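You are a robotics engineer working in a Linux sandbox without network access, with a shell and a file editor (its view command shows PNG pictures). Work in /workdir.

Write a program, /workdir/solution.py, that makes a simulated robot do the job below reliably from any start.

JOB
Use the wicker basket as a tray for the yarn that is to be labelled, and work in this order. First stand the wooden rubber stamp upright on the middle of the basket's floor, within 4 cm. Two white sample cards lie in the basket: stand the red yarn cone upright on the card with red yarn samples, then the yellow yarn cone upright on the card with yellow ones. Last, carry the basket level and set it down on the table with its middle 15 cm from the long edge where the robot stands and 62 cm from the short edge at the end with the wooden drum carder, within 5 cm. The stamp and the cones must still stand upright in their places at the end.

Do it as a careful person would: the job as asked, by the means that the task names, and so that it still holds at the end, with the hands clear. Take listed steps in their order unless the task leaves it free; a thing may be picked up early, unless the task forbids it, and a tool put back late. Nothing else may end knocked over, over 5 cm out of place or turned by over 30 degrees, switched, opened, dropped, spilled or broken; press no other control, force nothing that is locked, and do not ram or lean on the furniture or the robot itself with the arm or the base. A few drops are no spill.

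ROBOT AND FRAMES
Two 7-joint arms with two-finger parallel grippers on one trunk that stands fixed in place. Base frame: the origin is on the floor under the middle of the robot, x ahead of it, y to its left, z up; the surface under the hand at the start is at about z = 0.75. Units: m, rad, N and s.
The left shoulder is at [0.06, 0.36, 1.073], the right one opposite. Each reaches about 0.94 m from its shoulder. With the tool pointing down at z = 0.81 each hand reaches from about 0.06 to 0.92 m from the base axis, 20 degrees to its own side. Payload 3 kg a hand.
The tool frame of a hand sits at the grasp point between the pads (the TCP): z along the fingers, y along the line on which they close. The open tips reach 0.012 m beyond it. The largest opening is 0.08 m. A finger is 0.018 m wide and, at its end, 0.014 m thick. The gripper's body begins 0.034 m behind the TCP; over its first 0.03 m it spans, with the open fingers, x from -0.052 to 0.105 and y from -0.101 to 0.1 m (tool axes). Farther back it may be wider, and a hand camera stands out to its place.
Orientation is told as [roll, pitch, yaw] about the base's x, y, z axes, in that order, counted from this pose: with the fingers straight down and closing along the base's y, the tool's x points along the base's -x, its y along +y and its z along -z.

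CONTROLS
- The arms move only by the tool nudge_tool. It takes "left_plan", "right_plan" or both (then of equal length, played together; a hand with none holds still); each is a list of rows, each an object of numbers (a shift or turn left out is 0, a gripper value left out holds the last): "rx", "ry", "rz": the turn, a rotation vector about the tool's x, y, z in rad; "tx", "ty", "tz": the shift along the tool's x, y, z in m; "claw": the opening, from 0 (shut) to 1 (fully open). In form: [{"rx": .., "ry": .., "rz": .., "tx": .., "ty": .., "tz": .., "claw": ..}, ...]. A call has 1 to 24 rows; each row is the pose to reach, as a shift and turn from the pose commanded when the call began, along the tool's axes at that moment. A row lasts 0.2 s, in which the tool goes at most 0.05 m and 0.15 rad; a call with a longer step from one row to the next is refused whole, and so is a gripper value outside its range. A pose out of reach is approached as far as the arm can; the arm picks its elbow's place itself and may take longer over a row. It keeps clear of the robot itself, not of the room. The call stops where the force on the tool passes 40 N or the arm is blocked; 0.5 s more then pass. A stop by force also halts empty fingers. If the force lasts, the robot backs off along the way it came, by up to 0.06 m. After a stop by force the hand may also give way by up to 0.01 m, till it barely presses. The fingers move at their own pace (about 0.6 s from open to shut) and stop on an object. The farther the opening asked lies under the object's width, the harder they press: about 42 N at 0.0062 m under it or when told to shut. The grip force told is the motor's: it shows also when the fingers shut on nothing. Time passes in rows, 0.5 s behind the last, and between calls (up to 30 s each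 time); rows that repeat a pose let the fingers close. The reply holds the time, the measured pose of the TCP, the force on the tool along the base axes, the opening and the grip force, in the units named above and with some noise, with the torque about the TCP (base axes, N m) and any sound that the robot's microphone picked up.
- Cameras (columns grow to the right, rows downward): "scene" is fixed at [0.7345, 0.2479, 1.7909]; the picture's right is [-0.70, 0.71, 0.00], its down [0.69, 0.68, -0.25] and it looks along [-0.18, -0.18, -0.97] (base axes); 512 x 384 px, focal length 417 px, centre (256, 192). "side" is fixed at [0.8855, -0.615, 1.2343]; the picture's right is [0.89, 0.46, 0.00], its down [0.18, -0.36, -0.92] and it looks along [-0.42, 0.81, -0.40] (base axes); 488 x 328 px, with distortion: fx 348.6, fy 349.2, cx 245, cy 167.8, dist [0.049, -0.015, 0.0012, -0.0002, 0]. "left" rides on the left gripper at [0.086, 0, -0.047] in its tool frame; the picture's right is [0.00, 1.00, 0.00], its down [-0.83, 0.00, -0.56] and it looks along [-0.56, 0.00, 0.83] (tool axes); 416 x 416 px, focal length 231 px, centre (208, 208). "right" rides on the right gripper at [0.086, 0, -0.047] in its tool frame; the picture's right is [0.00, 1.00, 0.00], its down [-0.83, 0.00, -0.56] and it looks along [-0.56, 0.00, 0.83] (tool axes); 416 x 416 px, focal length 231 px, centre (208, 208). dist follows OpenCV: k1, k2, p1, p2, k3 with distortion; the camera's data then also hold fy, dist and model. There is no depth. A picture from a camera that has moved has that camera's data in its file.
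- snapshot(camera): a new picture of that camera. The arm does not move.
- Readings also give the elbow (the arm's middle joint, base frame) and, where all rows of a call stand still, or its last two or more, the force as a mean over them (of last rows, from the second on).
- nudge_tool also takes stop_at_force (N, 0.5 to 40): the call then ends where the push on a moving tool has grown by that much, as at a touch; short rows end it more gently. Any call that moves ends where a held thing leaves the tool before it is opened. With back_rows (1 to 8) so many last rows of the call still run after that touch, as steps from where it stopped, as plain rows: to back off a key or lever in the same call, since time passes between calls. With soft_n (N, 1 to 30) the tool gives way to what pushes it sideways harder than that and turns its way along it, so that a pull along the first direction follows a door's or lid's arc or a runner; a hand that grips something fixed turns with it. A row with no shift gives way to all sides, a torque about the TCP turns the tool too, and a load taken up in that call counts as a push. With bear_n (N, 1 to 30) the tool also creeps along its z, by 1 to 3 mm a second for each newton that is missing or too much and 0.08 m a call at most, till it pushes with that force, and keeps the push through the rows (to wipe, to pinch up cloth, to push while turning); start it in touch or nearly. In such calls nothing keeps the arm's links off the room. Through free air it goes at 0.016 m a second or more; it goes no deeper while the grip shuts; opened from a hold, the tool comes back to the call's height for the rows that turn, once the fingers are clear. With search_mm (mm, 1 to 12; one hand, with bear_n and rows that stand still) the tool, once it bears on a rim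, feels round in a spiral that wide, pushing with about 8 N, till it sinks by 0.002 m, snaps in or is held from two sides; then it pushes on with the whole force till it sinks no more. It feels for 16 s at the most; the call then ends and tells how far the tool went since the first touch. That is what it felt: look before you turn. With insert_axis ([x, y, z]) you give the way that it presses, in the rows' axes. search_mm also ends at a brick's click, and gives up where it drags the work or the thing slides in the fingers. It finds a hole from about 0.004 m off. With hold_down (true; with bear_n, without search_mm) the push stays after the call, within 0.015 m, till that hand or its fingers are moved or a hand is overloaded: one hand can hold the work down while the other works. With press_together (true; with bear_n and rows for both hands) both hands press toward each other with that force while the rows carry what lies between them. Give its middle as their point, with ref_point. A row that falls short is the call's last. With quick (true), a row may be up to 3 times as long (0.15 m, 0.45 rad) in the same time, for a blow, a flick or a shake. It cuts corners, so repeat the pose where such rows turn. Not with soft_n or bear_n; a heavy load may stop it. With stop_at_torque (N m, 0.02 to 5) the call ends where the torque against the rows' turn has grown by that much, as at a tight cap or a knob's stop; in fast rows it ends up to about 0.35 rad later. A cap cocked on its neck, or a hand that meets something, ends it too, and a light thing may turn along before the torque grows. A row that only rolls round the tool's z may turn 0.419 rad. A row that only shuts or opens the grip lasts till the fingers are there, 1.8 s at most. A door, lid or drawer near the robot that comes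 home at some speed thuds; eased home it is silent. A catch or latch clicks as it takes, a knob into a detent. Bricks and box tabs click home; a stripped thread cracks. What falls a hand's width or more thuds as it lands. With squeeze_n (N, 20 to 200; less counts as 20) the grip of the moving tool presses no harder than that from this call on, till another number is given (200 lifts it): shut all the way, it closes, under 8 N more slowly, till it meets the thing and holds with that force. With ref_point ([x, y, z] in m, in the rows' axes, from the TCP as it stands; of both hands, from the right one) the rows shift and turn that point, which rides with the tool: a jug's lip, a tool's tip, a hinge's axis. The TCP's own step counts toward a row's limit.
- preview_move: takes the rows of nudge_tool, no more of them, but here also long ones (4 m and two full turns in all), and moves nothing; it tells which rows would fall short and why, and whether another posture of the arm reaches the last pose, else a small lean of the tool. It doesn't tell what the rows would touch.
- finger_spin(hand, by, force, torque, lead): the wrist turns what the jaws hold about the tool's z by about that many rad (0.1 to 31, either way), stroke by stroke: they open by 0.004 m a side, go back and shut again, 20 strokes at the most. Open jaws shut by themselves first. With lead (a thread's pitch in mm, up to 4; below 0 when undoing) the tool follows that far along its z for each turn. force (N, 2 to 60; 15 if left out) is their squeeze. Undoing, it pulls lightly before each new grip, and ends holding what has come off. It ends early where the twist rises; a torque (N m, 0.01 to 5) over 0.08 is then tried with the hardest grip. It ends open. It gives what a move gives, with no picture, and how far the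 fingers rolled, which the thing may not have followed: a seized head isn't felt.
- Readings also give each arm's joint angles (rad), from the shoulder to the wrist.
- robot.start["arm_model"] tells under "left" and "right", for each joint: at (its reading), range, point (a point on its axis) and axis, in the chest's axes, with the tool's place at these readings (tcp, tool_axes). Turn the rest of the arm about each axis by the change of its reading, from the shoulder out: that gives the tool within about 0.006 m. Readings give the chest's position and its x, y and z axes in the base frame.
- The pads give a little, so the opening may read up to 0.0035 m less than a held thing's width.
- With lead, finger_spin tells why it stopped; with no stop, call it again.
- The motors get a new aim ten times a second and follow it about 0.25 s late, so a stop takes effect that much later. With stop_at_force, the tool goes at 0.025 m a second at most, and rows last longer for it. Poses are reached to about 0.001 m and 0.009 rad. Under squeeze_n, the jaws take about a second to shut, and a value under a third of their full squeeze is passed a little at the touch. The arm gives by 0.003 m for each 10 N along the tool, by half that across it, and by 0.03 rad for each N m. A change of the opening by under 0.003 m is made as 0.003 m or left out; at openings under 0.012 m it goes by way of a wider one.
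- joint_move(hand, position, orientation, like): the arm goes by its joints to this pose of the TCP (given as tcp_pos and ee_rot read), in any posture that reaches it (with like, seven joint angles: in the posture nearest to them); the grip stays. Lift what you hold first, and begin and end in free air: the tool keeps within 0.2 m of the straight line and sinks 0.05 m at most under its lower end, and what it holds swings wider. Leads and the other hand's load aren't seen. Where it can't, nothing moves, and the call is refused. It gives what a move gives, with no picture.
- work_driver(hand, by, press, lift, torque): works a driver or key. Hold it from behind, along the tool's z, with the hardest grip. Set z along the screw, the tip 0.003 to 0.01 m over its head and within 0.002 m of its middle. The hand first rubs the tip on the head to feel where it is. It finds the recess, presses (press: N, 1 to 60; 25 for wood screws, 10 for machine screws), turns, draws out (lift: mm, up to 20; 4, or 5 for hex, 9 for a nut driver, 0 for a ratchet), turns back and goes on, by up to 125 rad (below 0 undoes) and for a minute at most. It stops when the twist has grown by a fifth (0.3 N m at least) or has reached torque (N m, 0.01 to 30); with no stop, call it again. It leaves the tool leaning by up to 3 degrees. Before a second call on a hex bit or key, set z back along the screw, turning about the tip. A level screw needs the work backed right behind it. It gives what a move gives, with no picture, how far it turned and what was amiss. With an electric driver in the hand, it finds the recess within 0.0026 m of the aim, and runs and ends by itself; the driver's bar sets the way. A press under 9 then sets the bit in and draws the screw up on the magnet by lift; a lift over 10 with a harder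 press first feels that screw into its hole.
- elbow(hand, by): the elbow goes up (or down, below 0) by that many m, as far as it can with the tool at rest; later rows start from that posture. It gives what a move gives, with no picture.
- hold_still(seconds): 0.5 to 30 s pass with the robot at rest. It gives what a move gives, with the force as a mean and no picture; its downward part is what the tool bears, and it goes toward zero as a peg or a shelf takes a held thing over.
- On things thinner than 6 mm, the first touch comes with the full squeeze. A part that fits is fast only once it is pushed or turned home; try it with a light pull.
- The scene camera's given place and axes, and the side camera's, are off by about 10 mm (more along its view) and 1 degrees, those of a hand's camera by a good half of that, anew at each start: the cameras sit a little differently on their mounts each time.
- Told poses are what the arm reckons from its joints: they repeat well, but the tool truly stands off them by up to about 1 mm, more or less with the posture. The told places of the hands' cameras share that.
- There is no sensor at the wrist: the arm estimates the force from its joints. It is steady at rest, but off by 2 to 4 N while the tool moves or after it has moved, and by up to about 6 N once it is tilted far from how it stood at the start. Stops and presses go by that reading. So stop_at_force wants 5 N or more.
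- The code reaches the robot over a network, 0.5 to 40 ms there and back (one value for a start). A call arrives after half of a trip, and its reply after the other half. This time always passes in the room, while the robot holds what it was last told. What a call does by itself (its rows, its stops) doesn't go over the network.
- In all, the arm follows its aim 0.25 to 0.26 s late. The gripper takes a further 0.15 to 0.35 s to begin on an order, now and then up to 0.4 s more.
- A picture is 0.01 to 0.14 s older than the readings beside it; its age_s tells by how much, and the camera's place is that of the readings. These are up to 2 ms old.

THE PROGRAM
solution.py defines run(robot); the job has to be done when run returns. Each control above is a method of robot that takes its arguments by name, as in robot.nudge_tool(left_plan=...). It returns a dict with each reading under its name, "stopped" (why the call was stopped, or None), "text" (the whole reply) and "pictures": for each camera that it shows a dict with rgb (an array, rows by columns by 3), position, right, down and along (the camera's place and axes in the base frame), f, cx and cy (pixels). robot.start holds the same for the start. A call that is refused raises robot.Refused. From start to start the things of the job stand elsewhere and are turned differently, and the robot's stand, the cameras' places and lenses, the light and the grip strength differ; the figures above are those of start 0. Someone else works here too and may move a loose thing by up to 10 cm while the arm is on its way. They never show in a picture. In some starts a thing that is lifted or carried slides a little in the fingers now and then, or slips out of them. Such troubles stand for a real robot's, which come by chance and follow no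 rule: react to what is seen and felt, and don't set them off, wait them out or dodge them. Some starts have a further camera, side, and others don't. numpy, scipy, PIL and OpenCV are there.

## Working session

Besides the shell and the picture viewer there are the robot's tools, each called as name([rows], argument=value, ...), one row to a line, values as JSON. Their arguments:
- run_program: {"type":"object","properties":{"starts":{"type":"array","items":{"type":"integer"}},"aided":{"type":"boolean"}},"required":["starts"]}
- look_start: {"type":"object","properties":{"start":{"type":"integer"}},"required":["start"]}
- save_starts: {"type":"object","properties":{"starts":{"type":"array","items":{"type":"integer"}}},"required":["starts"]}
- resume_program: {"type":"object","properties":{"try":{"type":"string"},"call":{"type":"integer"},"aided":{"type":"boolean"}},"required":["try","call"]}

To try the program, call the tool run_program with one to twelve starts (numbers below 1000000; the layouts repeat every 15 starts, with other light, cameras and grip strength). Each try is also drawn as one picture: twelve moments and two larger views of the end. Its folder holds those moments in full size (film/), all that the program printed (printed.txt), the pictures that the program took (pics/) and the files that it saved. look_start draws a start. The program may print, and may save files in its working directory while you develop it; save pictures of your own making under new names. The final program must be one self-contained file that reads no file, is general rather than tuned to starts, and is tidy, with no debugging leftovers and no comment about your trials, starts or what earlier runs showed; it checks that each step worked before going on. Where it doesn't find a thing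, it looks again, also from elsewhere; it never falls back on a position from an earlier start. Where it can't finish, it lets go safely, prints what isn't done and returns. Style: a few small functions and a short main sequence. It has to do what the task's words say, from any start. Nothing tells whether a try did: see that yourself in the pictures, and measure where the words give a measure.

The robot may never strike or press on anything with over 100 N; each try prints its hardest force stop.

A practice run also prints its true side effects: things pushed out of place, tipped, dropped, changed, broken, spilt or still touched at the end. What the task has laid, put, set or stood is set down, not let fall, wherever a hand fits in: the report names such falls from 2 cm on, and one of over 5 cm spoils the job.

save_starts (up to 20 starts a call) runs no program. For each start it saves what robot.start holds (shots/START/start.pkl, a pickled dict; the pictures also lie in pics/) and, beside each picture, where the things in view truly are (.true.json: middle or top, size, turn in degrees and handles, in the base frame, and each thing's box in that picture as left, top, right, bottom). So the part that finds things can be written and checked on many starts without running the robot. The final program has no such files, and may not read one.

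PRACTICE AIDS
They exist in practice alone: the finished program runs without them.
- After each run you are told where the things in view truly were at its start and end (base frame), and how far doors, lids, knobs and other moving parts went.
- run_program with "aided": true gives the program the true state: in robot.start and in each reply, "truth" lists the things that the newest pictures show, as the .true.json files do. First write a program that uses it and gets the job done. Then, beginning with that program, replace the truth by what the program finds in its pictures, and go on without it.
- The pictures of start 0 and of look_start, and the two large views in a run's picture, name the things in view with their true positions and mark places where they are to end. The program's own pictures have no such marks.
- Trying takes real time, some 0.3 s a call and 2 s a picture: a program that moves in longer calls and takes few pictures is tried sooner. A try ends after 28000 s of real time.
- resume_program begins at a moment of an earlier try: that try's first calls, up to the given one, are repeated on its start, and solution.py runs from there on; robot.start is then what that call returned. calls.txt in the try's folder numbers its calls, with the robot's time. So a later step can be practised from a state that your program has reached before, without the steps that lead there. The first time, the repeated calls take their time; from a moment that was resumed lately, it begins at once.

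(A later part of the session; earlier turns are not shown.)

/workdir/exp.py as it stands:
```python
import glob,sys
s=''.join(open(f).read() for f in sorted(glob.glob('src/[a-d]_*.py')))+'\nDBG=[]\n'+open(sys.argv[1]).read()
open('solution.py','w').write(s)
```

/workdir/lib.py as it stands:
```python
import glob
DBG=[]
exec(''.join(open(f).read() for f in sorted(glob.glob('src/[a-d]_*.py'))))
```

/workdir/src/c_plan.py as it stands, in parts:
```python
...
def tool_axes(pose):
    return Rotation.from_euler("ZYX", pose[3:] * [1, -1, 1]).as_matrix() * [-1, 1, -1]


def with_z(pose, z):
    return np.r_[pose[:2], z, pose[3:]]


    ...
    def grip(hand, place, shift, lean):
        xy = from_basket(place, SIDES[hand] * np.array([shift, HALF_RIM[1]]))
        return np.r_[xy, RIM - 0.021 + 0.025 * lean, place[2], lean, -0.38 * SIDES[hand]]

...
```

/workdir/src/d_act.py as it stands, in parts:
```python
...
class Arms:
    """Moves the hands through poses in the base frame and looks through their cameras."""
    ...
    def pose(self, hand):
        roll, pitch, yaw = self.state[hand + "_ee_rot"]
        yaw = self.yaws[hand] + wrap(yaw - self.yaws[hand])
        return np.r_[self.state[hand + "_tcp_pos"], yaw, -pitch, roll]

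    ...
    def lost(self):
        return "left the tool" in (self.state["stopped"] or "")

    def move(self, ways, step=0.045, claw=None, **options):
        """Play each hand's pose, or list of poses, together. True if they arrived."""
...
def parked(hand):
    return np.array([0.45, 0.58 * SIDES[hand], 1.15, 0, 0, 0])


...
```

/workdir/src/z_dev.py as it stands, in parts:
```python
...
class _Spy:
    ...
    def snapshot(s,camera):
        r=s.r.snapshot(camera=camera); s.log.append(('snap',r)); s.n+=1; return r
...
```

View /workdir/runs/035_start212/film.png

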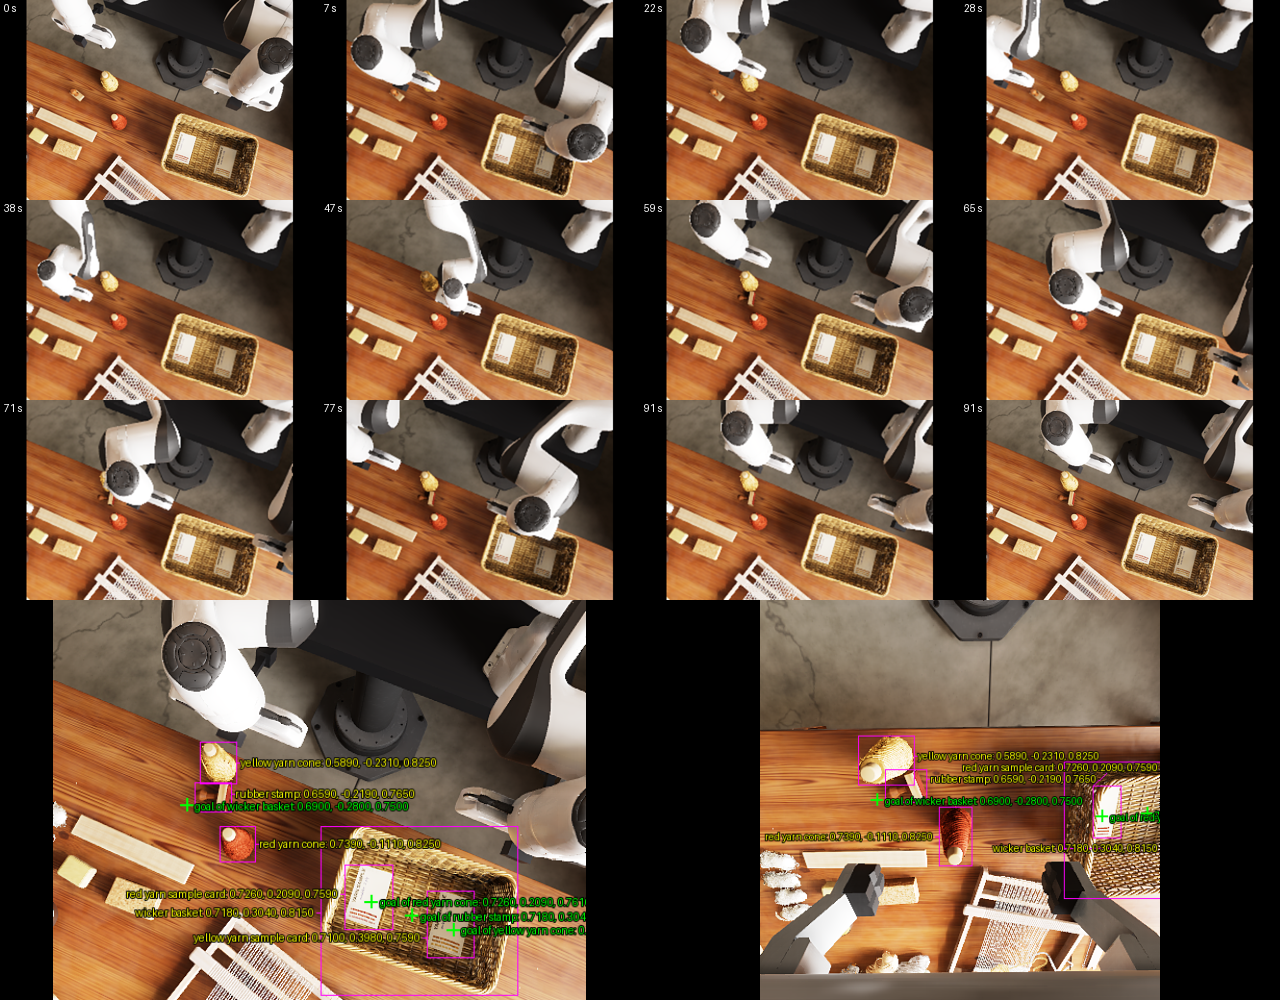

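```bash
cd /workdir && for f in e1 e2 e3 e4 e5; do echo "=== $f"; cut -c1-220 $f.py | head -40; done; grep -n -i "stamp" aided1.py aided2.py aided3.py base1.py | cut -c1-200 | head -30; ls runs | cut -d_ -f1 | uniq -c | tr '\n' ' '
```

```text
=== e1
def run(robot):
    a=Arms(robot); h='right'; a.yaws[h]=0.5
    def st():
        t=[t for t in a.state['truth'] if 'stamp' in t['name']][0]; return np.array(t['centre']),t['tilt']
    rng=np.random.default_rng(1); res={}
    a.grip([h],0.8)
    for mode,lean in [(m,l) for l in (0,0,0,-0.17,-0.35,0,-0.35,0,-0.5,0) for m in('plain','soft','soft2')]:
        c=st()[0]; p=np.r_[c[:2]+rng.normal(0,0.003,2),0.798,rng.uniform(0,1),lean,0]
        a.move({h:with_z(a.pose(h),0.87)},claw=1); a.move({h:with_z(p,0.87)}); a.move({h:p}); a.grip([h],0,squeeze_n=40); o=a.state[h+'_opening']
        a.move({h:[with_z(p,0.86),np.r_[0.64,0,0.83,p[3:]]]}); a.move({h:np.r_[0.64,0,0.786,p[3:]]},stop_at_force=6); c=st()[0]; q=a.pose(h); o2=a.state[h+'_opening']
        if mode=='soft': a.grip([h],0.3)
        if mode=='soft2': a.grip([h],(o2+0.006)/0.08); a.grip([h],(o2+0.014)/0.08)
        a.grip([h],0.8)
        res.setdefault(mode,[]).append((lean,int(np.linalg.norm(st()[0]-c)*1000),st()[1]))
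    for k,v in res.items(): print(k,v)
=== e2
def run(robot):
    a=Arms(robot); h='right'
    def st():
        t=[t for t in a.state['truth'] if 'stamp' in t['name']][0]; return np.array(t['centre']),t['tilt']
    a.move({'left':parked('left')}); a.move({h:np.r_[0.58,-0.3,0.95,0,0,0]},claw=1)
    for lean,ex in [(l,e) for l in (0,-0.17) for e in (0,0,3,-3,5,-5)]:
        c,t=st()
        if t>10: print('tipped'); break
        p=np.r_[c[0]+ex/1000,c[1],0.798,0,lean,0]
        a.move({h:with_z(a.pose(h),0.87)},claw=1); a.move({h:with_z(p,0.87)}); a.move({h:p}); a.grip([h],0,squeeze_n=40); o=[a.state[h+'_opening']]; s=[(round(st()[0][2]-0.789,3),st()[1])]
        A,B=np.r_[0.58,-0.22,0.83,p[3:]],np.r_[0.58,-0.45,0.83,p[3:]]; lost=None
        for k in range(3):
            a.move({h:[with_z(a.pose(h),0.83),B,A]}); o.append(a.state[h+'_opening']); s.append((round(st()[0][2]-0.821,3),st()[1]))
            if a.lost(): lost=k; break
        if lost is None: a.move({h:np.r_[0.58,-0.3,0.82,p[3:]]}); a.move({h:np.r_[0.58,-0.3,0.786,p[3:]]},stop_at_force=6)
        c=st()[0]; a.grip([h],(a.state[h+'_opening']+0.009)/0.08); a.grip([h],0.8)
        print(lean,ex,'lost',lost,o,[(float(x),y) for x,y in s],'drag',int(np.linalg.norm(st()[0]-c)*1000))
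=== e3
def run(robot):
    a=Arms(robot); h='left'; res={}; rng=np.random.default_rng(1); a.yaws[h]=-0.5
    def st():
        t=[t for t in a.state['truth'] if 'stamp' in t['name']][0]; return np.array(t['centre']),t['tilt']
    y=-0.52; M=np.r_[0.61,0.368,0.806,y,0,0]
    for n in range(64):
        c,t=st(); ex=rng.uniform(-4,4); mode=('p2','p4','p2s3','p4s3')[n%4]
        if t>10: print('tipped'); break
        p=np.r_[c[:2]+ex/1000*np.array([np.cos(y),np.sin(y)]),0.806,y,0,0]
        a.move({h:p},claw=0.8); a.grip([h],0,squeeze_n=40)
        a.move({h:[with_z(p,0.82),with_z(M,0.815)]}); a.move({h:with_z(M,0.794)},stop_at_force=6)
        c=st()[0]; o=a.state[h+'_opening']; f0=a.state[h+'_contact_force'][2]
        a.move({h:a.pose(h)-[0,0,int(mode[1])/1000,0,0,0]},claw=(o+(0.005 if 's3' in mode else 0.009))/0.08); f=a.state[h+'_contact_force'][2]-f0
        if 's3' in mode: a.grip([h],(o+0.013)/0.08)
        d1=int(np.linalg.norm(st()[0]-c)*1000); a.grip([h],0.8); d=int(np.linalg.norm(st()[0]-c)*1000)
        res.setdefault(mode,[]).append(f'{d1}/{d}'+('' if o<0.016 else 'u')+f'({f:.0f})')
        if d>10: a.move({h:a.pose(h)+[0,0,0.004,0,0,0]}); a.grip([h],0.3); a.grip([h],0.45)
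    for k,v in res.items(): print(k,*v)
=== e4
def run(robot):
    a=Arms(robot); h='right'; res={}; rng=np.random.default_rng(0)
    def st():
        t=[t for t in a.state['truth'] if 'stamp' in t['name']][0]; return np.array(t['centre']),t['tilt']
    a.move({'left':parked('left')}); a.move({h:np.r_[0.58,-0.3,0.95,0,0,0]},claw=1)
    for ex,claw in [(e,m) for e in (0,2,-2,3,-3,0,1,-1,4,-4) for m in (0,0.22)]:
        c,t=st()
        if t>10: print('tipped'); break
        y=1.0; p=np.r_[c[:2]+ex/1000*np.array([np.cos(y),np.sin(y)]),0.798,y,0,0]
        a.move({h:[with_z(a.pose(h),0.86),with_z(p,0.86),p]},claw=1); a.grip([h],claw,squeeze_n=40); g=a.state[h+'_grasp_force']
        A,B=np.r_[0.58,-0.24,0.82,p[3:]],np.r_[0.58,-0.45,0.82,p[3:]]; lost=None; sl=[]
        for k in range(3):
            a.move({h:[with_z(a.pose(h),0.82),B,A]})
            if a.lost(): lost=k; break
            sl.append(int((st()[0]-a.pose(h)[:3])[:2]@[np.cos(y),np.sin(y)]*1000))
        if lost is None: a.move({h:np.r_[0.58,-0.33,0.81,p[3:]]}); a.move({h:np.r_[0.58,-0.33,0.786,p[3:]]},stop_at_force=6)
        o=a.state[h+'_opening']; g2=a.state[h+'_grasp_force']; dr=[]
        for _ in range(4):
            c=st()[0]; a.move({h:a.pose(h)-[0,0,0.002,0,0,0]}); a.grip([h],(a.state[h+'_opening']+0.009)/0.08); a.grip([h],0.8); dr.append(int(np.linalg.norm(st()[0]-c)*1000))
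            if dr[-1]<10: break
            a.move({h:a.pose(h)+[0,0,0.005,0,0,0]}); a.grip([h],0.22)
        res.setdefault(claw,[]).append(f'[{ex} g{g:.0f}/{g2:.0f} o{o*1000:.1f} {sl} {"LOST" if lost is not None else ""} d{dr}]'.replace(', ',','))
    for k,v in res.items(): print(k,*v)
=== e5
def run(robot):
    a=Arms(robot); h='right'; np.set_printoptions(suppress=True,precision=3)
    a.move({'left':parked('left')})
    for z,yaw,ang in [(0.97,0.87,0.64),(0.97,2.6,0.64),(0.97,-0.5,0.64),(0.95,0.87,0.2)]:
        d=np.array([np.cos(ang),np.sin(ang)]); out=[]
        for r in (0.74,0.775,0.785,0.795,0.805,0.815):
            p=np.r_[shoulder(h)[:2]+r*d,z,yaw,0,0]; ok=a.move({h:p}); q=a.pose(h)
            out.append('%.3f:%d/%.3f/%.1f'%(reach(h,p),np.linalg.norm((q-p)[:3])*1000,np.abs(q-p)[3:].max(),a.state[h+'_contact_force'][2]))
        print(z,yaw,out,a.state[h+'_joint angles'])
aided1.py:85:GRIP={'rubber stamp':0.066,'red yarn cone':0.124,'yellow yarn cone':0.143}
aided1.py:177:        for name,t in (('rubber stamp','wicker basket'),('red yarn cone','red yarn sample card'),('yellow yarn cone','yellow yarn sample card')):
aided2.py:85:GRIP={'rubber stamp':0.066,'red yarn cone':0.124,'yellow yarn cone':0.143}
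aided2.py:170:GRIP={'rubber stamp':0.048,'red yarn cone':0.122,'yellow yarn cone':0.122}
aided2.py:185:        for name,t in (('rubber stamp','wicker basket'),('red yarn cone','red yarn sample card'),('yellow yarn cone','yellow yarn sample card')):
aided3.py:85:GRIP={'rubber stamp':0.066,'red yarn cone':0.124,'yellow yarn cone':0.143}
aided3.py:94:    hov=at(p1,0.95 if 'stamp' in name else 0.98)
aided3.py:169:GRIP={'rubber stamp':0.048,'red yarn cone':0.122,'yellow yarn cone':0.122}
aided3.py:197:        for name,t in (('rubber stamp','wicker basket'),('red yarn cone','red yarn sample card')):
base1.py:85:GRIP={'rubber stamp':0.066,'red yarn cone':0.124,'yellow yarn cone':0.143}
      1 002       1 003       2 004       3 005       4 006       5 007       3 008      12 009       3 010       1 011       1 012       1 013       1 014       1 015       1 016       1 017       8 018       1 019       1 020       1 021       1 022       3 023       1 024       2 025       8 026       1 027       1 028       1 029       1 030       1 031      12 032       4 033       3 034      12 035 
```

```bash
cd /workdir && grep -h -B1 ">> pick_up.*knob" runs/0{18,26,32,35}_*/out.txt | grep squeeze | sed 's/.*, \(0\.[0-9]*\))\].*/\1/' | sort | uniq -c | tr '\n' ';'; cat > e7.py <<'E'
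def run(robot):
    a=Arms(robot); h='right'
    def st():
        t=[t for t in a.state['truth'] if 'stamp' in t['name']][0]; return np.array(t['centre']),t['tilt']
    a.move({'left':parked('left')}); a.move({h:np.r_[0.6,-0.3,0.97,0,0,0]},claw=1)
    c,t=st(); print([t for t in a.state['truth'] if 'stamp' in t['name']])
    p=np.r_[c[:2],0.798,0,0,0]
    a.move({h:[with_z(p,0.97),with_z(p,0.86),p]},claw=1); a.grip([h],0,squeeze_n=40); print(a.state[h+'_opening'],st())
    robot.snapshot(camera='right')
    q=np.r_[0.55,-0.08,1.05,np.pi/2,0,0]
    a.move({h:[with_z(p,1.05),q]}); print(a.pose(h),st())
    for y,z in((0.09,1.0),(0.06,0.99)):
        print(a.move({'left':[np.r_[0.55,0.3,1.1,-np.pi/2,0.9,0],np.r_[0.55,y,z,-np.pi/2,0.97,0]]},claw=1),a.state['stopped']); robot.snapshot(camera='left')
E
python3 exp.py e7.py; python3 - <<'E'
from lib import *
np.set_printoptions(suppress=True,precision=3)
for lean in (0.9,0.97,1.3,1.57,2.0):
    p=np.r_[0.55,0.09,1.0,-np.pi/2,lean,0]; R=tool_axes(p); print(lean,'cam',p[:3]+R@[0.086,0,-0.047],'look',R@[-0.56,0,0.83],'z',R[:,2])
E
```

```text
      1 0.0139;      2 0.0144;      1 0.0145;      3 0.0146;      2 0.0147;      1 0.0149;      2 0.0154;      1 0.0155;      2 0.0157;      1 0.016;      1 0.0162;      1 0.0164;      1 0.0165;      1 0.0166;      1 0.0167;      1 0.0168;      1 0.0171;      1 0.0172;      2 0.0175;      1 0.0176;      1 0.0177;      5 0.0178;      3 0.0179;      7 0.018;      2 0.0181;      2 0.0182;      3 0.0183;      5 0.0184;      3 0.0186;      2 0.0187;      2 0.0188;      3 0.0189;      2 0.019;      1 0.0192;      1 0.0193;0.9 cam [0.55  0.18  0.962] look [ 0.    -0.998 -0.077] z [ 0.    -0.783 -0.622]
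0.97 cam [0.55  0.177 0.956] look [ 0.    -1.001 -0.007] z [ 0.    -0.825 -0.565]
1.3 cam [0.55  0.158 0.93 ] look [ 0.    -0.95   0.318] z [ 0.    -0.964 -0.267]
1.57 cam [0.55  0.137 0.914] look [ 0.    -0.83   0.559] z [ 0.    -1.    -0.001]
2.0 cam [0.55  0.097 0.902] look [ 0.    -0.522  0.855] z [ 0.    -0.909  0.416]
```

```bash
cd /workdir && sed -i 's/for y,z in((0.09,1.0),(0.06,0.99)):/for y,z in((0.02,1.09),(-0.01,1.04)):/' e7.py && python3 exp.py e7.py
```

```text
(no output)
```

run_program(starts=[221], aided=true)

```text
start 221: the program ran to its end; ended at 21 s after 11 calls; force stops 0; side effects: stamp is still touched; picture: runs/036_start221/film.png
truly, at the start (base frame, m): rubber stamp middle [0.61, -0.332, 0.789], turned 87.0 degrees; wicker basket middle [0.679, 0.304, 0.815], turned 91.0 degrees; red yarn cone middle [0.735, -0.102, 0.825], turned -73.0 degrees; red yarn sample card middle [0.678, 0.399, 0.759], turned 1.0 degrees; yellow yarn cone middle [0.581, -0.19, 0.825], turned -155.0 degrees; yellow yarn sample card middle [0.68, 0.209, 0.759], turned 1.0 degrees; pine table front strip top [0.67, 0.05, 0.75], turned -90.0 degrees; wide shed stick middle [0.845, -0.335, 0.754], turned -90.0 degrees
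truly, at the end (base frame, m): rubber stamp middle [0.548, -0.081, 1.045], turned 174.0 degrees; wicker basket middle [0.679, 0.304, 0.815], turned 91.0 degrees; red yarn cone middle [0.735, -0.102, 0.825], turned -73.0 degrees; red yarn sample card middle [0.678, 0.399, 0.759], turned 1.0 degrees; yellow yarn cone middle [0.581, -0.19, 0.825], turned -155.0 degrees; yellow yarn sample card middle [0.68, 0.209, 0.759], turned 1.0 degrees; pine table front strip top [0.67, 0.05, 0.75], turned -90.0 degrees
[{'name': 'rubber stamp', 'centre': [0.61, -0.332, 0.789], 'size': [0.062, 0.032, 0.078], 'yaw': 87.0, 'tilt': 0, 'foot_top_z': [0.75, 0.828]}]
0.0175 (array([ 0.61 , -0.332,  0.789]), 0)
[ 0.5488 -0.0803  1.0498  1.569  -0.     -0.004 ] (array([ 0.549, -0.081,  1.045]), 0)
True None
True None
```

```bash
cd /workdir && ls runs/036_start221/pics && python3 - <<'E'
import cv2,glob,numpy as np
f=sorted(glob.glob('runs/036_start221/pics/*.png')); f=[x for x in f if 'left' in x or 'right' in x][-3:]; print(f)
ims=[cv2.imread(x) for x in f]
a=cv2.resize(ims[0][180:400,100:320],(660,660),interpolation=cv2.INTER_CUBIC)
b=cv2.resize(ims[2][40:300,78:338],(660,660),interpolation=cv2.INTER_CUBIC)
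cv2.imwrite('v/a.png',np.hstack([a,b]))
E
```

```text
000_left.json
000_left.png
000_right.json
000_right.png
000_scene.json
000_scene.png
000_side.json
000_side.png
006_right.json
006_right.png
012_left.json
012_left.png
014_left.json
014_left.png
['runs/036_start221/pics/006_right.png', 'runs/036_start221/pics/012_left.png', 'runs/036_start221/pics/014_left.png']
```

View /workdir/v/a.png

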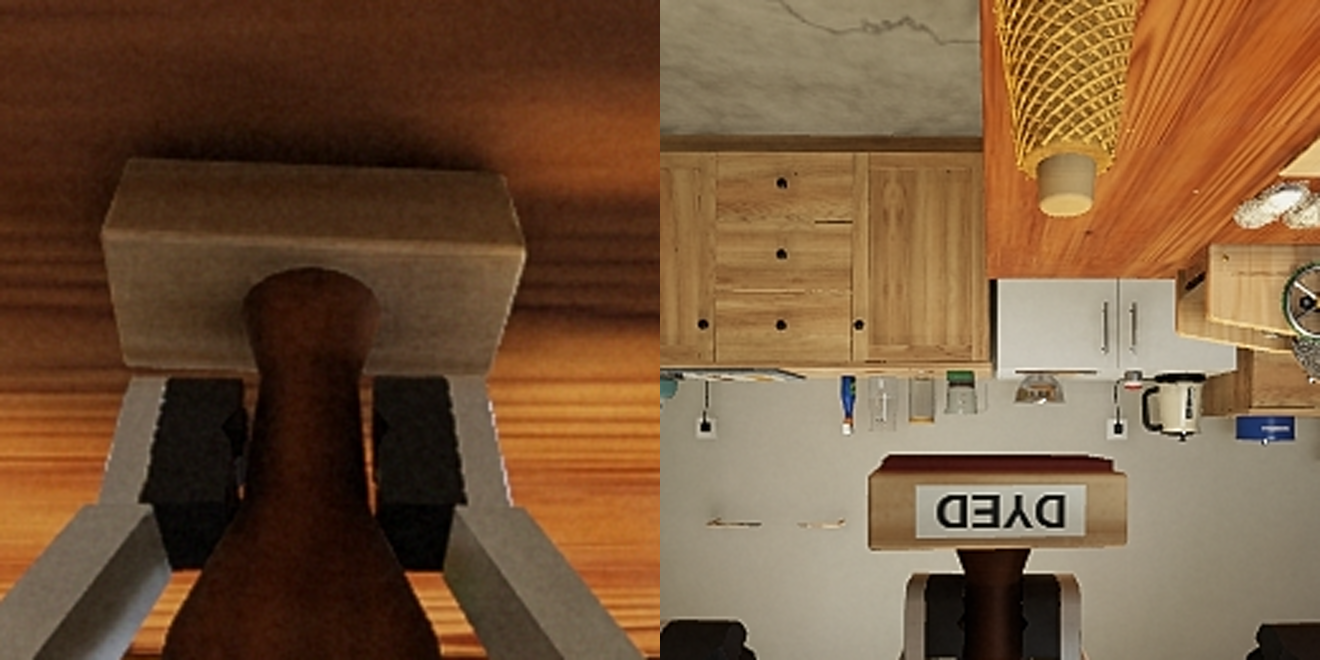

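```bash
cd /workdir && python3 - <<'E'
import cv2,glob,numpy as np
f=['runs/036_start221/pics/012_left.png', 'runs/036_start221/pics/014_left.png']
ims=[cv2.imread(x) for x in f]
g=lambda a:np.uint8(255*(a/255.)**0.55)
a=cv2.resize(g(ims[0][130:300,123:293])[::-1,::-1],(680,680),interpolation=cv2.INTER_CUBIC)
b=cv2.resize(g(ims[1][205:375,123:293])[::-1,::-1],(680,680),interpolation=cv2.INTER_CUBIC)
cv2.imwrite('v/a.png',np.hstack([a,b]))
E
```

```text
(no output)
```

View /workdir/v/a.png

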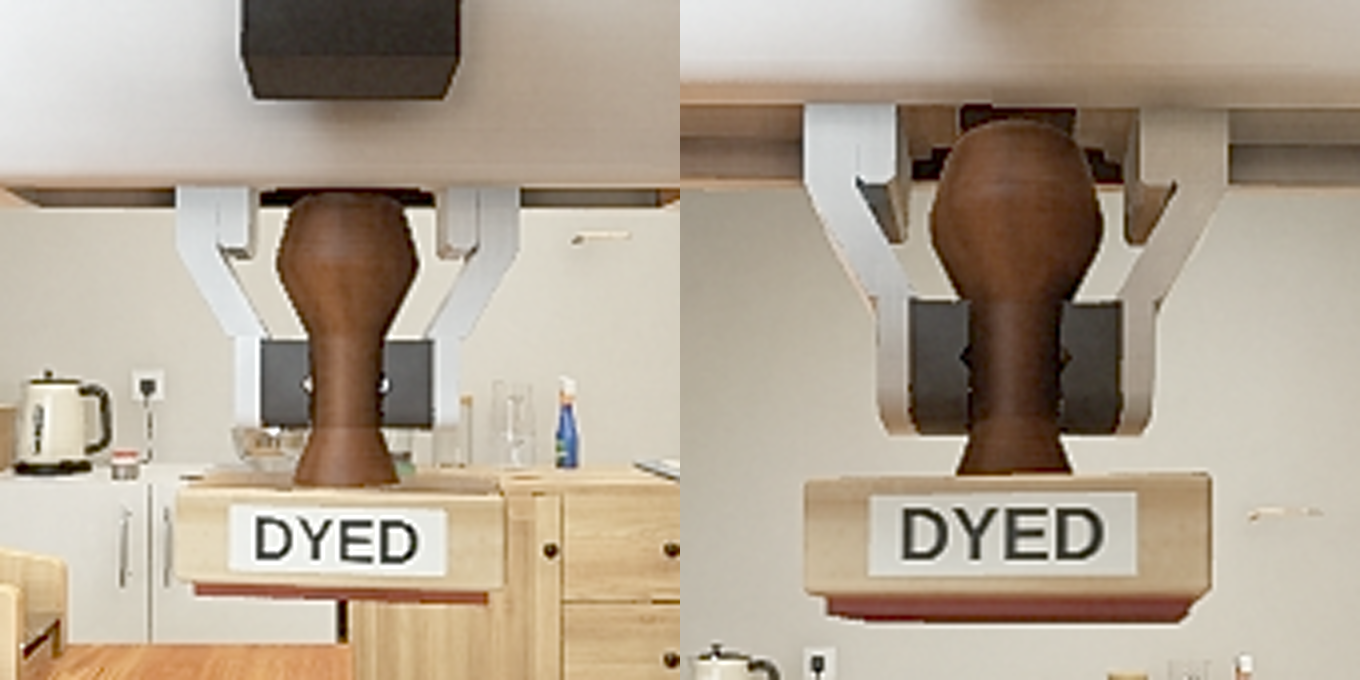

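```bash
cd /workdir && cat > e8.py <<'E'
def run(robot):
    a=Arms(robot); h='right'; res={}; rng=np.random.default_rng(int(robot.start['left_tcp_pos'][0]*1e4))
    def st():
        t=[t for t in a.state['truth'] if 'stamp' in t['name']][0]; return np.array(t['centre']),t['tilt']
    a.move({'left':parked('left')}); a.move({h:np.r_[0.62,-0.35,0.97,0,0,0]},claw=1)
    X=[t for t in robot.start['truth'] if 'strip' in t['name']][0]['top'][0]; M=np.array([X+0.0,-0.42]); log=open('log.txt','w',buffering=1)
    modes=[(z,sq,pr) for z in (0.045,0.048) for sq in (40,22) for pr in (0.004,0.009)]
    for n in range(96):
        c,t=st(); z,sq,pr=mode=modes[n%8]; ex=rng.choice([-1,1])*rng.uniform(2.5,5.5); y=rng.uniform(-0.2,0.2)
        if t>10: print('tipped at',n); break
        p=np.r_[c[:2]+ex/1000*np.array([np.cos(y),np.sin(y)]),0.75+z,y,0,0]
        if n==0: a.move({h:[with_z(p,0.97),with_z(p,0.85)]})
        a.move({h:[with_z(a.pose(h),max(a.pose(h)[2],0.80)),with_z(p,0.80),p]},claw=0.8); a.grip([h],0,squeeze_n=sq); o1=a.state[h+'_opening']
        P=lambda dx,zz=0.815:np.r_[M+[dx,0],zz,y,0,0]
        a.move({h:[with_z(p,0.815),P(0.06),P(-0.04),P(0.06),P(0),P(0,0.803)]})
        if a.lost():
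            res.setdefault(mode,[]).append(f'LOST({ex:.0f},{o1*1000:.0f})'); print(n,mode,'LOST',ex,o1,st(),file=log); a.move({h:with_z(a.pose(h),0.86)},claw=1); c,t=st(); a.move({h:np.r_[c[:2],0.86,0,0,0]}); continue
        sl=(a.pose(h)[:3]-st()[0])[0]*1000
        a.move({h:P(0,0.783)},step=0.003,stop_at_force=6); c=st()[0]; o=a.state[h+'_opening']; f0=a.state[h+'_contact_force'][2]; z0=a.pose(h)[2]
        a.move({h:a.pose(h)-[0,0,pr,0,0,0]},claw=(o+0.009)/0.08); f=a.state[h+'_contact_force'][2]; d1=np.linalg.norm(st()[0]-c)*1000
        a.move({h:np.r_[a.pose(h)[:2],z0-pr,y,0,0]},claw=0.8); d=np.linalg.norm(st()[0]-c)*1000
        print(n,mode,'ex %.1f o %.1f %.1f slide %.1f z %.4f f %.0f %.0f d %.0f %.0f'%(ex,o1*1000,o*1000,sl,z0,f0,f,d1,d),st()[1],file=log)
        res.setdefault(mode,[]).append(f'{d:.0f}'+('' if o<0.016 else 'u'))
        for k in range(4):
            if d<10: break
            a.move({h:a.pose(h)+[0,0,0.004,0,0,0]}); a.grip([h],0.3); c=st()[0]; a.move({h:with_z(a.pose(h),0.784)}); a.move({h:with_z(a.pose(h),0.784)},claw=0.8); d=np.linalg.norm(st()[0]-c)*1000; print('   retry',d,a.state[h+'_contact_force'],file=log)
    for k,v in res.items(): print(k,*v)
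E
python3 exp.py e8.py
```

```text
(no output)
```

run_program(starts=[221,212], aided=true)

```text
start 221: the program ran to its end; ended at 932 s after 579 calls; force stops 1, the hardest at 40 N; side effects: stamp is still touched; picture: runs/037_start221/film.png
truly, at the start (base frame, m): rubber stamp middle [0.61, -0.332, 0.789], turned 87.0 degrees; wicker basket middle [0.679, 0.304, 0.815], turned 91.0 degrees; red yarn cone middle [0.735, -0.102, 0.825], turned -73.0 degrees; red yarn sample card middle [0.678, 0.399, 0.759], turned 1.0 degrees; yellow yarn cone middle [0.581, -0.19, 0.825], turned -155.0 degrees; yellow yarn sample card middle [0.68, 0.209, 0.759], turned 1.0 degrees; pine table front strip top [0.67, 0.05, 0.75], turned -90.0 degrees; wide shed stick middle [0.845, -0.335, 0.754], turned -90.0 degrees
truly, at the end (base frame, m): rubber stamp middle [0.668, -0.42, 0.789], turned 84.0 degrees; wicker basket middle [0.679, 0.304, 0.815], turned 91.0 degrees; red yarn cone middle [0.735, -0.102, 0.825], turned -73.0 degrees; red yarn sample card middle [0.678, 0.399, 0.759], turned 1.0 degrees; yellow yarn cone middle [0.581, -0.19, 0.825], turned -155.0 degrees; yellow yarn sample card middle [0.68, 0.209, 0.759], turned 1.0 degrees; pine table front strip top [0.67, 0.05, 0.75], turned -90.0 degrees; wide shed stick middle [0.845, -0.335, 0.754], turned -90.0 degrees; roll of raw wool middle [0.845, -0.55, 0.76], turned -98.0 degrees; waxing sponge middle [0.94, -0.42, 0.764]; roll of raw wool middle [0.902, -0.558, 0.76], turned -92.0 degrees; sanding block middle [0.94, -0.27, 0.765], turned -86.0 degrees; roll of raw wool middle [0.959, -0.55, 0.76], turned -86.0 degrees; roll of raw wool middle [1.016, -0.558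, 0.76], turned -80.0 degrees; open tin of beeswax middle [1.06, -0.45, 0.76], turned -90.0 degrees; thread spool middle [1.085, -0.54, 0.771], turned -90.0 degrees
(0.045, 40, 0.004) 1 2 0 1 1 1 1 0 0 1 0 3
(0.045, 40, 0.009) 3 3 2 3 2 3 2 2 2 2 2 2
(0.045, 22, 0.004) 4 1 1 2 0 2 1 2 1 1 1 0
(0.045, 22, 0.009) 2 3 2 2 2 1 2 2 3 1 2 2
(0.048, 40, 0.004) 0 1 1 1 0 0 1 0 2 1 1 1
(0.048, 40, 0.009) 2 2 2 2 3 2 2 2 2 2 2 2
(0.048, 22, 0.004) 0 0 0 2 1 0 1 1 1 1 0 1
(0.048, 22, 0.009) 1 2 2 2 2 2 2 2 1 2 2 2

start 212: the program ran to its end; ended at 886 s after 579 calls; force stops 0; side effects: stamp is still touched; picture: runs/037_start212/film.png
truly, at the start (base frame, m): rubber stamp middle [0.699, -0.354, 0.789], turned -105.0 degrees; wicker basket middle [0.718, 0.304, 0.815], turned -85.0 degrees; red yarn cone middle [0.739, -0.111, 0.825], turned 49.0 degrees; red yarn sample card middle [0.726, 0.209, 0.759], turned -175.0 degrees; yellow yarn cone middle [0.589, -0.231, 0.825], turned -63.0 degrees; yellow yarn sample card middle [0.71, 0.398, 0.759], turned -175.0 degrees; pine table front strip top [0.67, 0.05, 0.75], turned -90.0 degrees
truly, at the end (base frame, m): rubber stamp middle [0.67, -0.419, 0.789], turned -116.0 degrees; wicker basket middle [0.718, 0.304, 0.815], turned -85.0 degrees; red yarn cone middle [0.739, -0.111, 0.825], turned 49.0 degrees; red yarn sample card middle [0.726, 0.209, 0.759], turned -175.0 degrees; yellow yarn cone middle [0.589, -0.231, 0.825], turned -63.0 degrees; yellow yarn sample card middle [0.71, 0.398, 0.759], turned -175.0 degrees; pine table front strip top [0.67, 0.05, 0.75], turned -90.0 degrees; wide shed stick middle [0.845, -0.335, 0.754], turned -90.0 degrees; roll of raw wool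 middle [0.845, -0.55, 0.76], turned -98.0 degrees; waxing sponge middle [0.94, -0.42, 0.764]; roll of raw wool middle [0.902, -0.558, 0.76], turned -92.0 degrees; sanding block middle [0.94, -0.27, 0.765], turned -86.0 degrees; roll of raw wool middle [0.959, -0.55, 0.76], turned -86.0 degrees; roll of raw wool middle [1.016, -0.558, 0.76], turned -80.0 degrees; open tin of beeswax middle [1.06, -0.45, 0.76], turned -90.0 degrees; thread spool middle [1.085, -0.54, 0.771], turned -90.0 degrees
(0.045, 40, 0.004) 1 0 0 1 0 2 0 1 0 0 1 0
(0.045, 40, 0.009) 3 2 2 2 2 3 2 1 3 3 2 1
(0.045, 22, 0.004) 0 2 1 0 1 2 1 0 2 0 1 2
(0.045, 22, 0.009) 3 3 3 3 2 1 2 2 2 2 2 2
(0.048, 40, 0.004) 2 1 0 1 3 1 1 0 1 2 1 1
(0.048, 40, 0.009) 2 2 2 2 2 2 3 2 2 2 2 2
(0.048, 22, 0.004) 1 1 0 0 0 2 1 1 3 1 0 1
(0.048, 22, 0.009) 1 2 2 2 2 2 2 3 3 3 2 1
```

```bash
cd /workdir && head -34 runs/037_start212/log.txt; awk '{print $0}' runs/037_start2*/log.txt | python3 -c "
import sys,re,numpy as np
R=[(float(m[1]),float(m[2]),float(m[3])) for l in sys.stdin if (m:=re.search(r'\((0\.\d+),.*ex (\S+) .*slide (\S+)',l))]
R=np.array(R); print(np.histogram(np.abs(R[:,2]),np.arange(0,9)))"; python3 - <<'E'
import pickle,numpy as np
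log=pickle.load(open('/workdir/runs/035_start212/log.pkl','rb'))
for n in range(33,40):
    r=log[n][1]; print(n,r['right_tcp_pos'],r['right_ee_rot'],r['right_contact_force'],r['right_moment'],r['right_opening'],r['right_grasp_force'])
E
```

```text
0 (0.045, 40, 0.004) ex 2.7 o 16.1 14.7 slide 3.0 z 0.7939 f 3 10 d 0 1 1
1 (0.045, 40, 0.009) ex 4.3 o 14.7 14.3 slide 3.2 z 0.7939 f 3 19 d 2 3 2
2 (0.045, 22, 0.004) ex 4.2 o 14.7 14.7 slide 3.2 z 0.7940 f 3 12 d 0 0 0
3 (0.045, 22, 0.009) ex 5.4 o 14.7 14.3 slide 5.4 z 0.7943 f 3 20 d 1 3 3
4 (0.048, 40, 0.004) ex -4.1 o 14.7 14.7 slide 3.2 z 0.7940 f 4 11 d 2 2 1
5 (0.048, 40, 0.009) ex 3.8 o 14.7 14.7 slide 2.9 z 0.7942 f 2 18 d 1 2 2
6 (0.048, 22, 0.004) ex 3.8 o 15.0 14.7 slide 2.8 z 0.7941 f 4 12 d 1 1 0
7 (0.048, 22, 0.009) ex 4.6 o 14.7 14.3 slide 2.9 z 0.7939 f 3 19 d 0 1 1
8 (0.045, 40, 0.004) ex 4.5 o 14.7 14.3 slide 4.1 z 0.7940 f 4 11 d 0 0 0
9 (0.045, 40, 0.009) ex -5.2 o 15.4 14.7 slide 1.2 z 0.7943 f 2 18 d 1 2 1
10 (0.045, 22, 0.004) ex 2.5 o 15.0 14.7 slide 2.9 z 0.7939 f 4 11 d 2 2 0
11 (0.045, 22, 0.009) ex 4.5 o 14.7 14.7 slide 2.5 z 0.7941 f 2 19 d 1 3 2
12 (0.048, 40, 0.004) ex -2.8 o 14.7 14.7 slide 2.0 z 0.7942 f 4 10 d 0 1 1
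13 (0.048, 40, 0.009) ex 4.3 o 14.7 14.7 slide 2.2 z 0.7941 f 3 20 d 0 2 2
14 (0.048, 22, 0.004) ex 3.7 o 14.7 14.7 slide 2.2 z 0.7941 f 2 11 d 1 1 0
15 (0.048, 22, 0.009) ex 4.1 o 14.7 14.7 slide 2.9 z 0.7940 f 2 19 d 1 2 1
16 (0.045, 40, 0.004) ex 2.6 o 15.0 14.7 slide 3.1 z 0.7943 f 4 11 d 0 0 1
17 (0.045, 40, 0.009) ex 5.4 o 14.7 14.3 slide 5.0 z 0.7940 f 1 19 d 1 2 2
18 (0.045, 22, 0.004) ex -3.1 o 14.7 14.7 slide 3.5 z 0.7941 f 2 11 d 1 1 1
19 (0.045, 22, 0.009) ex 5.3 o 14.7 14.3 slide 4.1 z 0.7940 f 1 18 d 1 3 2
20 (0.048, 40, 0.004) ex -4.5 o 14.7 14.7 slide 1.6 z 0.7938 f 4 12 d 0 0 0
21 (0.048, 40, 0.009) ex 3.3 o 14.7 14.7 slide 1.5 z 0.7940 f 2 20 d 0 2 2
22 (0.048, 22, 0.004) ex -5.4 o 14.7 14.7 slide 1.0 z 0.7939 f 4 11 d 0 0 0
23 (0.048, 22, 0.009) ex 4.8 o 14.7 14.3 slide 1.2 z 0.7940 f 3 19 d 1 2 1
24 (0.045, 40, 0.004) ex -4.7 o 15.0 14.7 slide 0.7 z 0.7941 f 4 10 d 1 1 1
25 (0.045, 40, 0.009) ex -3.2 o 14.7 14.3 slide -0.4 z 0.7938 f 2 19 d 1 2 1
26 (0.045, 22, 0.004) ex 2.9 o 14.7 14.7 slide 0.3 z 0.7939 f 4 11 d 0 0 0
27 (0.045, 22, 0.009) ex 4.6 o 14.7 14.7 slide 1.8 z 0.7939 f 2 19 d 1 3 2
28 (0.048, 40, 0.004) ex -4.2 o 14.7 14.7 slide 0.5 z 0.7938 f 3 11 d 1 1 0
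29 (0.048, 40, 0.009) ex 4.5 o 14.7 14.3 slide 1.6 z 0.7942 f 2 18 d 1 2 1
30 (0.048, 22, 0.004) ex -3.2 o 14.7 14.7 slide 0.6 z 0.7940 f 3 11 d 1 0 0
31 (0.048, 22, 0.009) ex 4.4 o 14.7 14.3 slide 0.3 z 0.7941 f 1 18 d 0 2 1
32 (0.045, 40, 0.004) ex -4.4 o 15.0 14.7 slide -1.1 z 0.7941 f 3 11 d 1 0 1
33 (0.045, 40, 0.009) ex -4.0 o 14.7 14.7 slide -0.1 z 0.7942 f 2 18 d 0 2 2
(array([66, 66, 35, 20,  3,  2,  0,  0]), array([0, 1, 2, 3, 4, 5, 6, 7, 8]))
33 [0.7047, -0.3528, 0.7977] [0.002, -0.004, 0.07] [0.3, -0.5, 2.3] [0.21, 0.21, 0.02] 0.0801 0.1
34 [0.7042, -0.3529, 0.7972] [0.002, -0.004, 0.07] [0.6, -0.4, 2.7] [0.14, 0.24, 0.0] 0.0147 24.3
35 [0.6409, -0.0499, 0.8329] [0.002, -0.003, 0.077] [-0.2, 0.1, 1.6] [0.24, 0.07, 0.23] 0.0147 23.9
36 [0.6425, -0.0503, 0.7942] [-0.002, 0.002, 0.07] [-0.4, 1.0, 1.4] [-0.04, -0.01, 0.16] 0.0147 23.9
37 [0.6427, -0.0488, 0.7937] [-0.002, 0.0, 0.07] [-2.0, 1.0, 9.4] [-0.05, -0.04, 0.09] 0.0234 0.0
38 [0.6425, -0.0489, 0.7938] [-0.002, 0.002, 0.07] [-0.9, 0.5, 2.5] [0.01, 0.0, 0.06] 0.0633 0.0
39 [0.642, -0.0502, 0.9684] [-0.002, 0.002, 0.07] [-0.1, 0.2, 0.8] [-0.02, 0.13, 0.08] 0.0637 0.1
```

```bash
cd /workdir && cat > err2.py <<'E'
"""Offsets of the things from the TCP, in the hand's frame: before the grip, after it, at set-down."""
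import pickle,sys,glob,re,numpy as np
R=[]
for d in sorted(sum([glob.glob('runs/'+a+'*') for a in sys.argv[2:]],[])):
    log=pickle.load(open(d+'/log.pkl','rb')); L=open(d+'/out.txt').read().splitlines(); out=[]
    def off(n,h):
        T={}
        for t,r in log[:n+1]:
            for x in r.get('truth',[]): T[x['name']]=x
        r=log[n][1]; p=np.array(r[h+'_tcp_pos']); y=r[h+'_ee_rot'][2]
        t=min([t for k,t in T.items() if 'cone' in k or 'stamp' in k],key=lambda t:np.linalg.norm(t['centre'][:2]-p[:2]))
        v=(p[:2]-t['centre'][:2])*1000; return t['name'],v@[np.cos(y),np.sin(y)],v@[-np.sin(y),np.cos(y)],r[h+'_opening']*1000
    for i,l in enumerate(L):
        m=re.match(r"\s+#(\d+) .*'squeeze_n': 40.*\('(.)'",l)
        if m:
            n=int(m[1]); h={'l':'left','r':'right'}[m[2]]; a,b,c=off(n-1,h),off(n,h),off(n+1,h)
            if sys.argv[1] in a[0]: out.append('%s(%+.0f %+.0f|%+.0f o%.0f|%+.0f o%.0f)'%(h[0],a[1],a[2],b[1],b[3],c[1],c[3])); R.append((a[1],a[2],b[1],c[1]))
    print(d[5:],*out)
R=np.array(R); R=R[np.abs(R[:,3])<15]; print(R.mean(0).round(1),R.std(0).round(1),np.abs(R).max(0).round(1))
E
python3 err2.py stamp 026_ 032_ 035_
```

```text
026_start103 r(+0 +0|-0 o19|-4 o15) l(+2 -2|+2 o19|+3 o18)
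026_start108 r(-0 -0|-0 o19|+0 o19) l(-1 +1|-2 o18|-2 o18) l(-4 +1|-3 o18|-3 o18)
026_start109 r(+4 +1|+4 o17|+4 o16) l(+1 +1|+1 o19|+2 o18)
026_start110 r(+8 +4|+7 o15|+7 o15)
026_start111 l(-0 -0|-0 o18|-0 o18)
026_start112 r(+1 +3|+1 o16|+2 o15) l(+0 -0|+0 o15|+0 o14)
026_start113 l(-3 -2|-3 o16|-2 o14)
026_start114 r(+1 -1|+1 o19|+1 o19) l(-3 -2|-4 o18|-3 o16)
032_start200 r(+3 +2|+4 o18|+4 o17)
032_start201 l(+0 -2|+1 o17|-0 o17)
032_start202 r(-1 +4|-0 o17|-1 o17) l(-1 -2|-1 o18|-2 o18)
032_start203 l(+0 -3|-1 o15|-1 o14)
032_start204 r(-2 +1|-2 o18|-1 o18) l(-5 -5|-4 o17|-4 o16)
032_start205 r(-1 -2|-1 o18|-1 o18) l(+0 +1|-0 o18|+0 o18)
032_start206 r(-5 +2|-4 o18|-4 o17) l(+1 -1|+1 o18|+1 o18)
032_start207 r(-1 -0|-1 o19|-1 o19) l(-4 +1|-3 o18|-3 o18)
032_start208 r(+2 -2|+1 o18|+1 o18) l(-5 -1|-5 o19|-5 o19)
032_start209 r(+1 -2|-0 o18|+0 o18) l(-1 -1|-1 o14|-0 o14) l(+0 +0|+0 o14|+1 o14)
032_start210 r(+3 +4|+2 o14|+2 o14) l(+4 +1|+4 o18|+3 o18)
032_start211 r(+3 -0|+3 o19|+3 o19) l(+2 -2|+2 o18|+3 o18)
035_start212 r(+6 +1|+5 o15|+6 o15)
035_start213 r(-1 -1|-1 o18|-1 o15) l(+0 -2|-1 o18|-1 o15)
035_start214 r(+0 -1|-0 o18|+0 o18) l(+1 +3|+2 o18|+1 o17)
035_start215 r(+4 -2|+4 o18|+2 o18)
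035_start216 l(-2 +0|-2 o19|-2 o17)
035_start217 r(+3 +3|+3 o18|+3 o17) l(+1 +1|+2 o19|+2 o18)
035_start218 l(-2 -1|-2 o15|-2 o14)
035_start219 r(-0 +1|-1 o18|-1 o18) l(+3 +2|+2 o18|+2 o18)
035_start220 r(+3 +3|+2 o17|+3 o17) l(-2 -2|-2 o16|-3 o14)
035_start221 r(+1 +0|+1 o19|+70 o0)
035_start222 r(-1 -0|-1 o19|-1 o18) l(-2 +2|-1 o16|-1 o16)
035_start223 r(-0 -1|-0 o18|+0 o18) l(+0 -0|+0 o18|-0 o18)
[ 0.2 -0.   0.1  0.1] [2.6 2.  2.4 2.5] [7.8 5.1 6.9 6.8]
```

```bash
cd /workdir && head -18 runs/037_start221/log.txt; python3 - <<'E'
import pickle,numpy as np,glob,re
for d in sorted(glob.glob('/workdir/runs/035_*')):
    log=pickle.load(open(d+'/log.pkl','rb')); out=[]
    for l in open(d+'/out.txt'):
        m=re.match(r"\s+#(\d+) .*'squeeze_n': (40|200).*\('(.)'",l)
        if m:
            n=int(m[1]); h={'l':'left','r':'right'}[m[3]]; out.append((round(log[n][1][h+'_opening']*1000),round(log[n][1][h+'_grasp_force']),round(log[n+1][1][h+'_grasp_force'])))
    print(d[-3:],out)
E
```

```text
0 (0.045, 40, 0.004) ex -3.4 o 14.6 14.6 slide -2.4 z 0.7938 f 1 8 d 0 1 0
1 (0.045, 40, 0.009) ex -3.6 o 14.6 14.6 slide -2.1 z 0.7940 f 1 18 d 2 3 2
2 (0.045, 22, 0.004) ex 5.2 o 15.4 14.9 slide 0.9 z 0.7947 f 2 9 d 4 4 0
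3 (0.045, 22, 0.009) ex 4.0 o 14.9 14.6 slide 0.7 z 0.7940 f 1 17 d 1 2 2
4 (0.048, 40, 0.004) ex 4.6 o 14.9 14.6 slide 1.2 z 0.7940 f 2 10 d 0 0 1
5 (0.048, 40, 0.009) ex -3.1 o 14.6 14.6 slide -0.5 z 0.7942 f 1 16 d 1 2 1
6 (0.048, 22, 0.004) ex -5.0 o 14.9 14.6 slide -1.4 z 0.7939 f 2 10 d 0 0 1
7 (0.048, 22, 0.009) ex 4.4 o 14.9 14.9 slide 1.0 z 0.7943 f 1 18 d 1 1 2
8 (0.045, 40, 0.004) ex 4.7 o 14.9 14.6 slide 1.6 z 0.7942 f 2 10 d 1 2 2
9 (0.045, 40, 0.009) ex 4.9 o 14.9 14.6 slide 3.0 z 0.7943 f 1 18 d 1 3 3
10 (0.045, 22, 0.004) ex 4.1 o 15.1 14.6 slide 3.7 z 0.7939 f 2 11 d 0 1 1
11 (0.045, 22, 0.009) ex -4.4 o 15.1 14.6 slide 1.7 z 0.7943 f 1 15 d 2 3 1
12 (0.048, 40, 0.004) ex -2.7 o 14.9 14.6 slide 1.0 z 0.7940 f 2 9 d 1 1 0
13 (0.048, 40, 0.009) ex -2.7 o 14.9 14.6 slide -1.5 z 0.7942 f 1 15 d 2 2 1
14 (0.048, 22, 0.004) ex 3.3 o 15.1 14.6 slide 0.1 z 0.7939 f 2 11 d 0 0 0
15 (0.048, 22, 0.009) ex -5.0 o 15.1 14.6 slide -1.4 z 0.7938 f -0 14 d 1 2 1
16 (0.045, 40, 0.004) ex 2.6 o 14.9 14.6 slide 0.8 z 0.7939 f 2 9 d 0 0 0
17 (0.045, 40, 0.009) ex -5.2 o 14.9 14.6 slide -2.2 z 0.7939 f 0 18 d 1 2 1
212 [(15, 24, 24)]
213 [(18, 33, 33), (18, 33, 33), (40, 33, 30), (45, 33, 30), (12, 33, 32)]
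214 [(18, 36, 36), (18, 36, 36), (41, 33, 33), (45, 36, 35), (12, 36, 36)]
215 [(18, 33, 33), (40, 33, 33), (45, 33, 33), (12, 33, 33)]
216 [(19, 27, 26), (41, 26, 26), (45, 27, 25), (13, 27, 27)]
217 [(18, 24, 24), (19, 24, 24), (41, 24, 24), (45, 24, 24), (12, 24, 24)]
218 [(15, 29, 29), (40, 29, 29), (45, 28, 29), (13, 29, 30)]
219 [(18, 31, 31), (18, 31, 31), (40, 30, 30), (45, 30, 31), (12, 31, 31)]
220 [(17, 34, 34), (16, 34, 34), (41, 34, 34), (44, 34, 26), (45, 34, 32), (12, 34, 34)]
221 [(19, 25, 20)]
222 [(19, 43, 43), (16, 43, 43), (40, 39, 40), (45, 43, 44), (12, 43, 43)]
223 [(18, 21, 21), (18, 20, 21), (40, 21, 21), (45, 21, 21), (12, 21, 21)]
```

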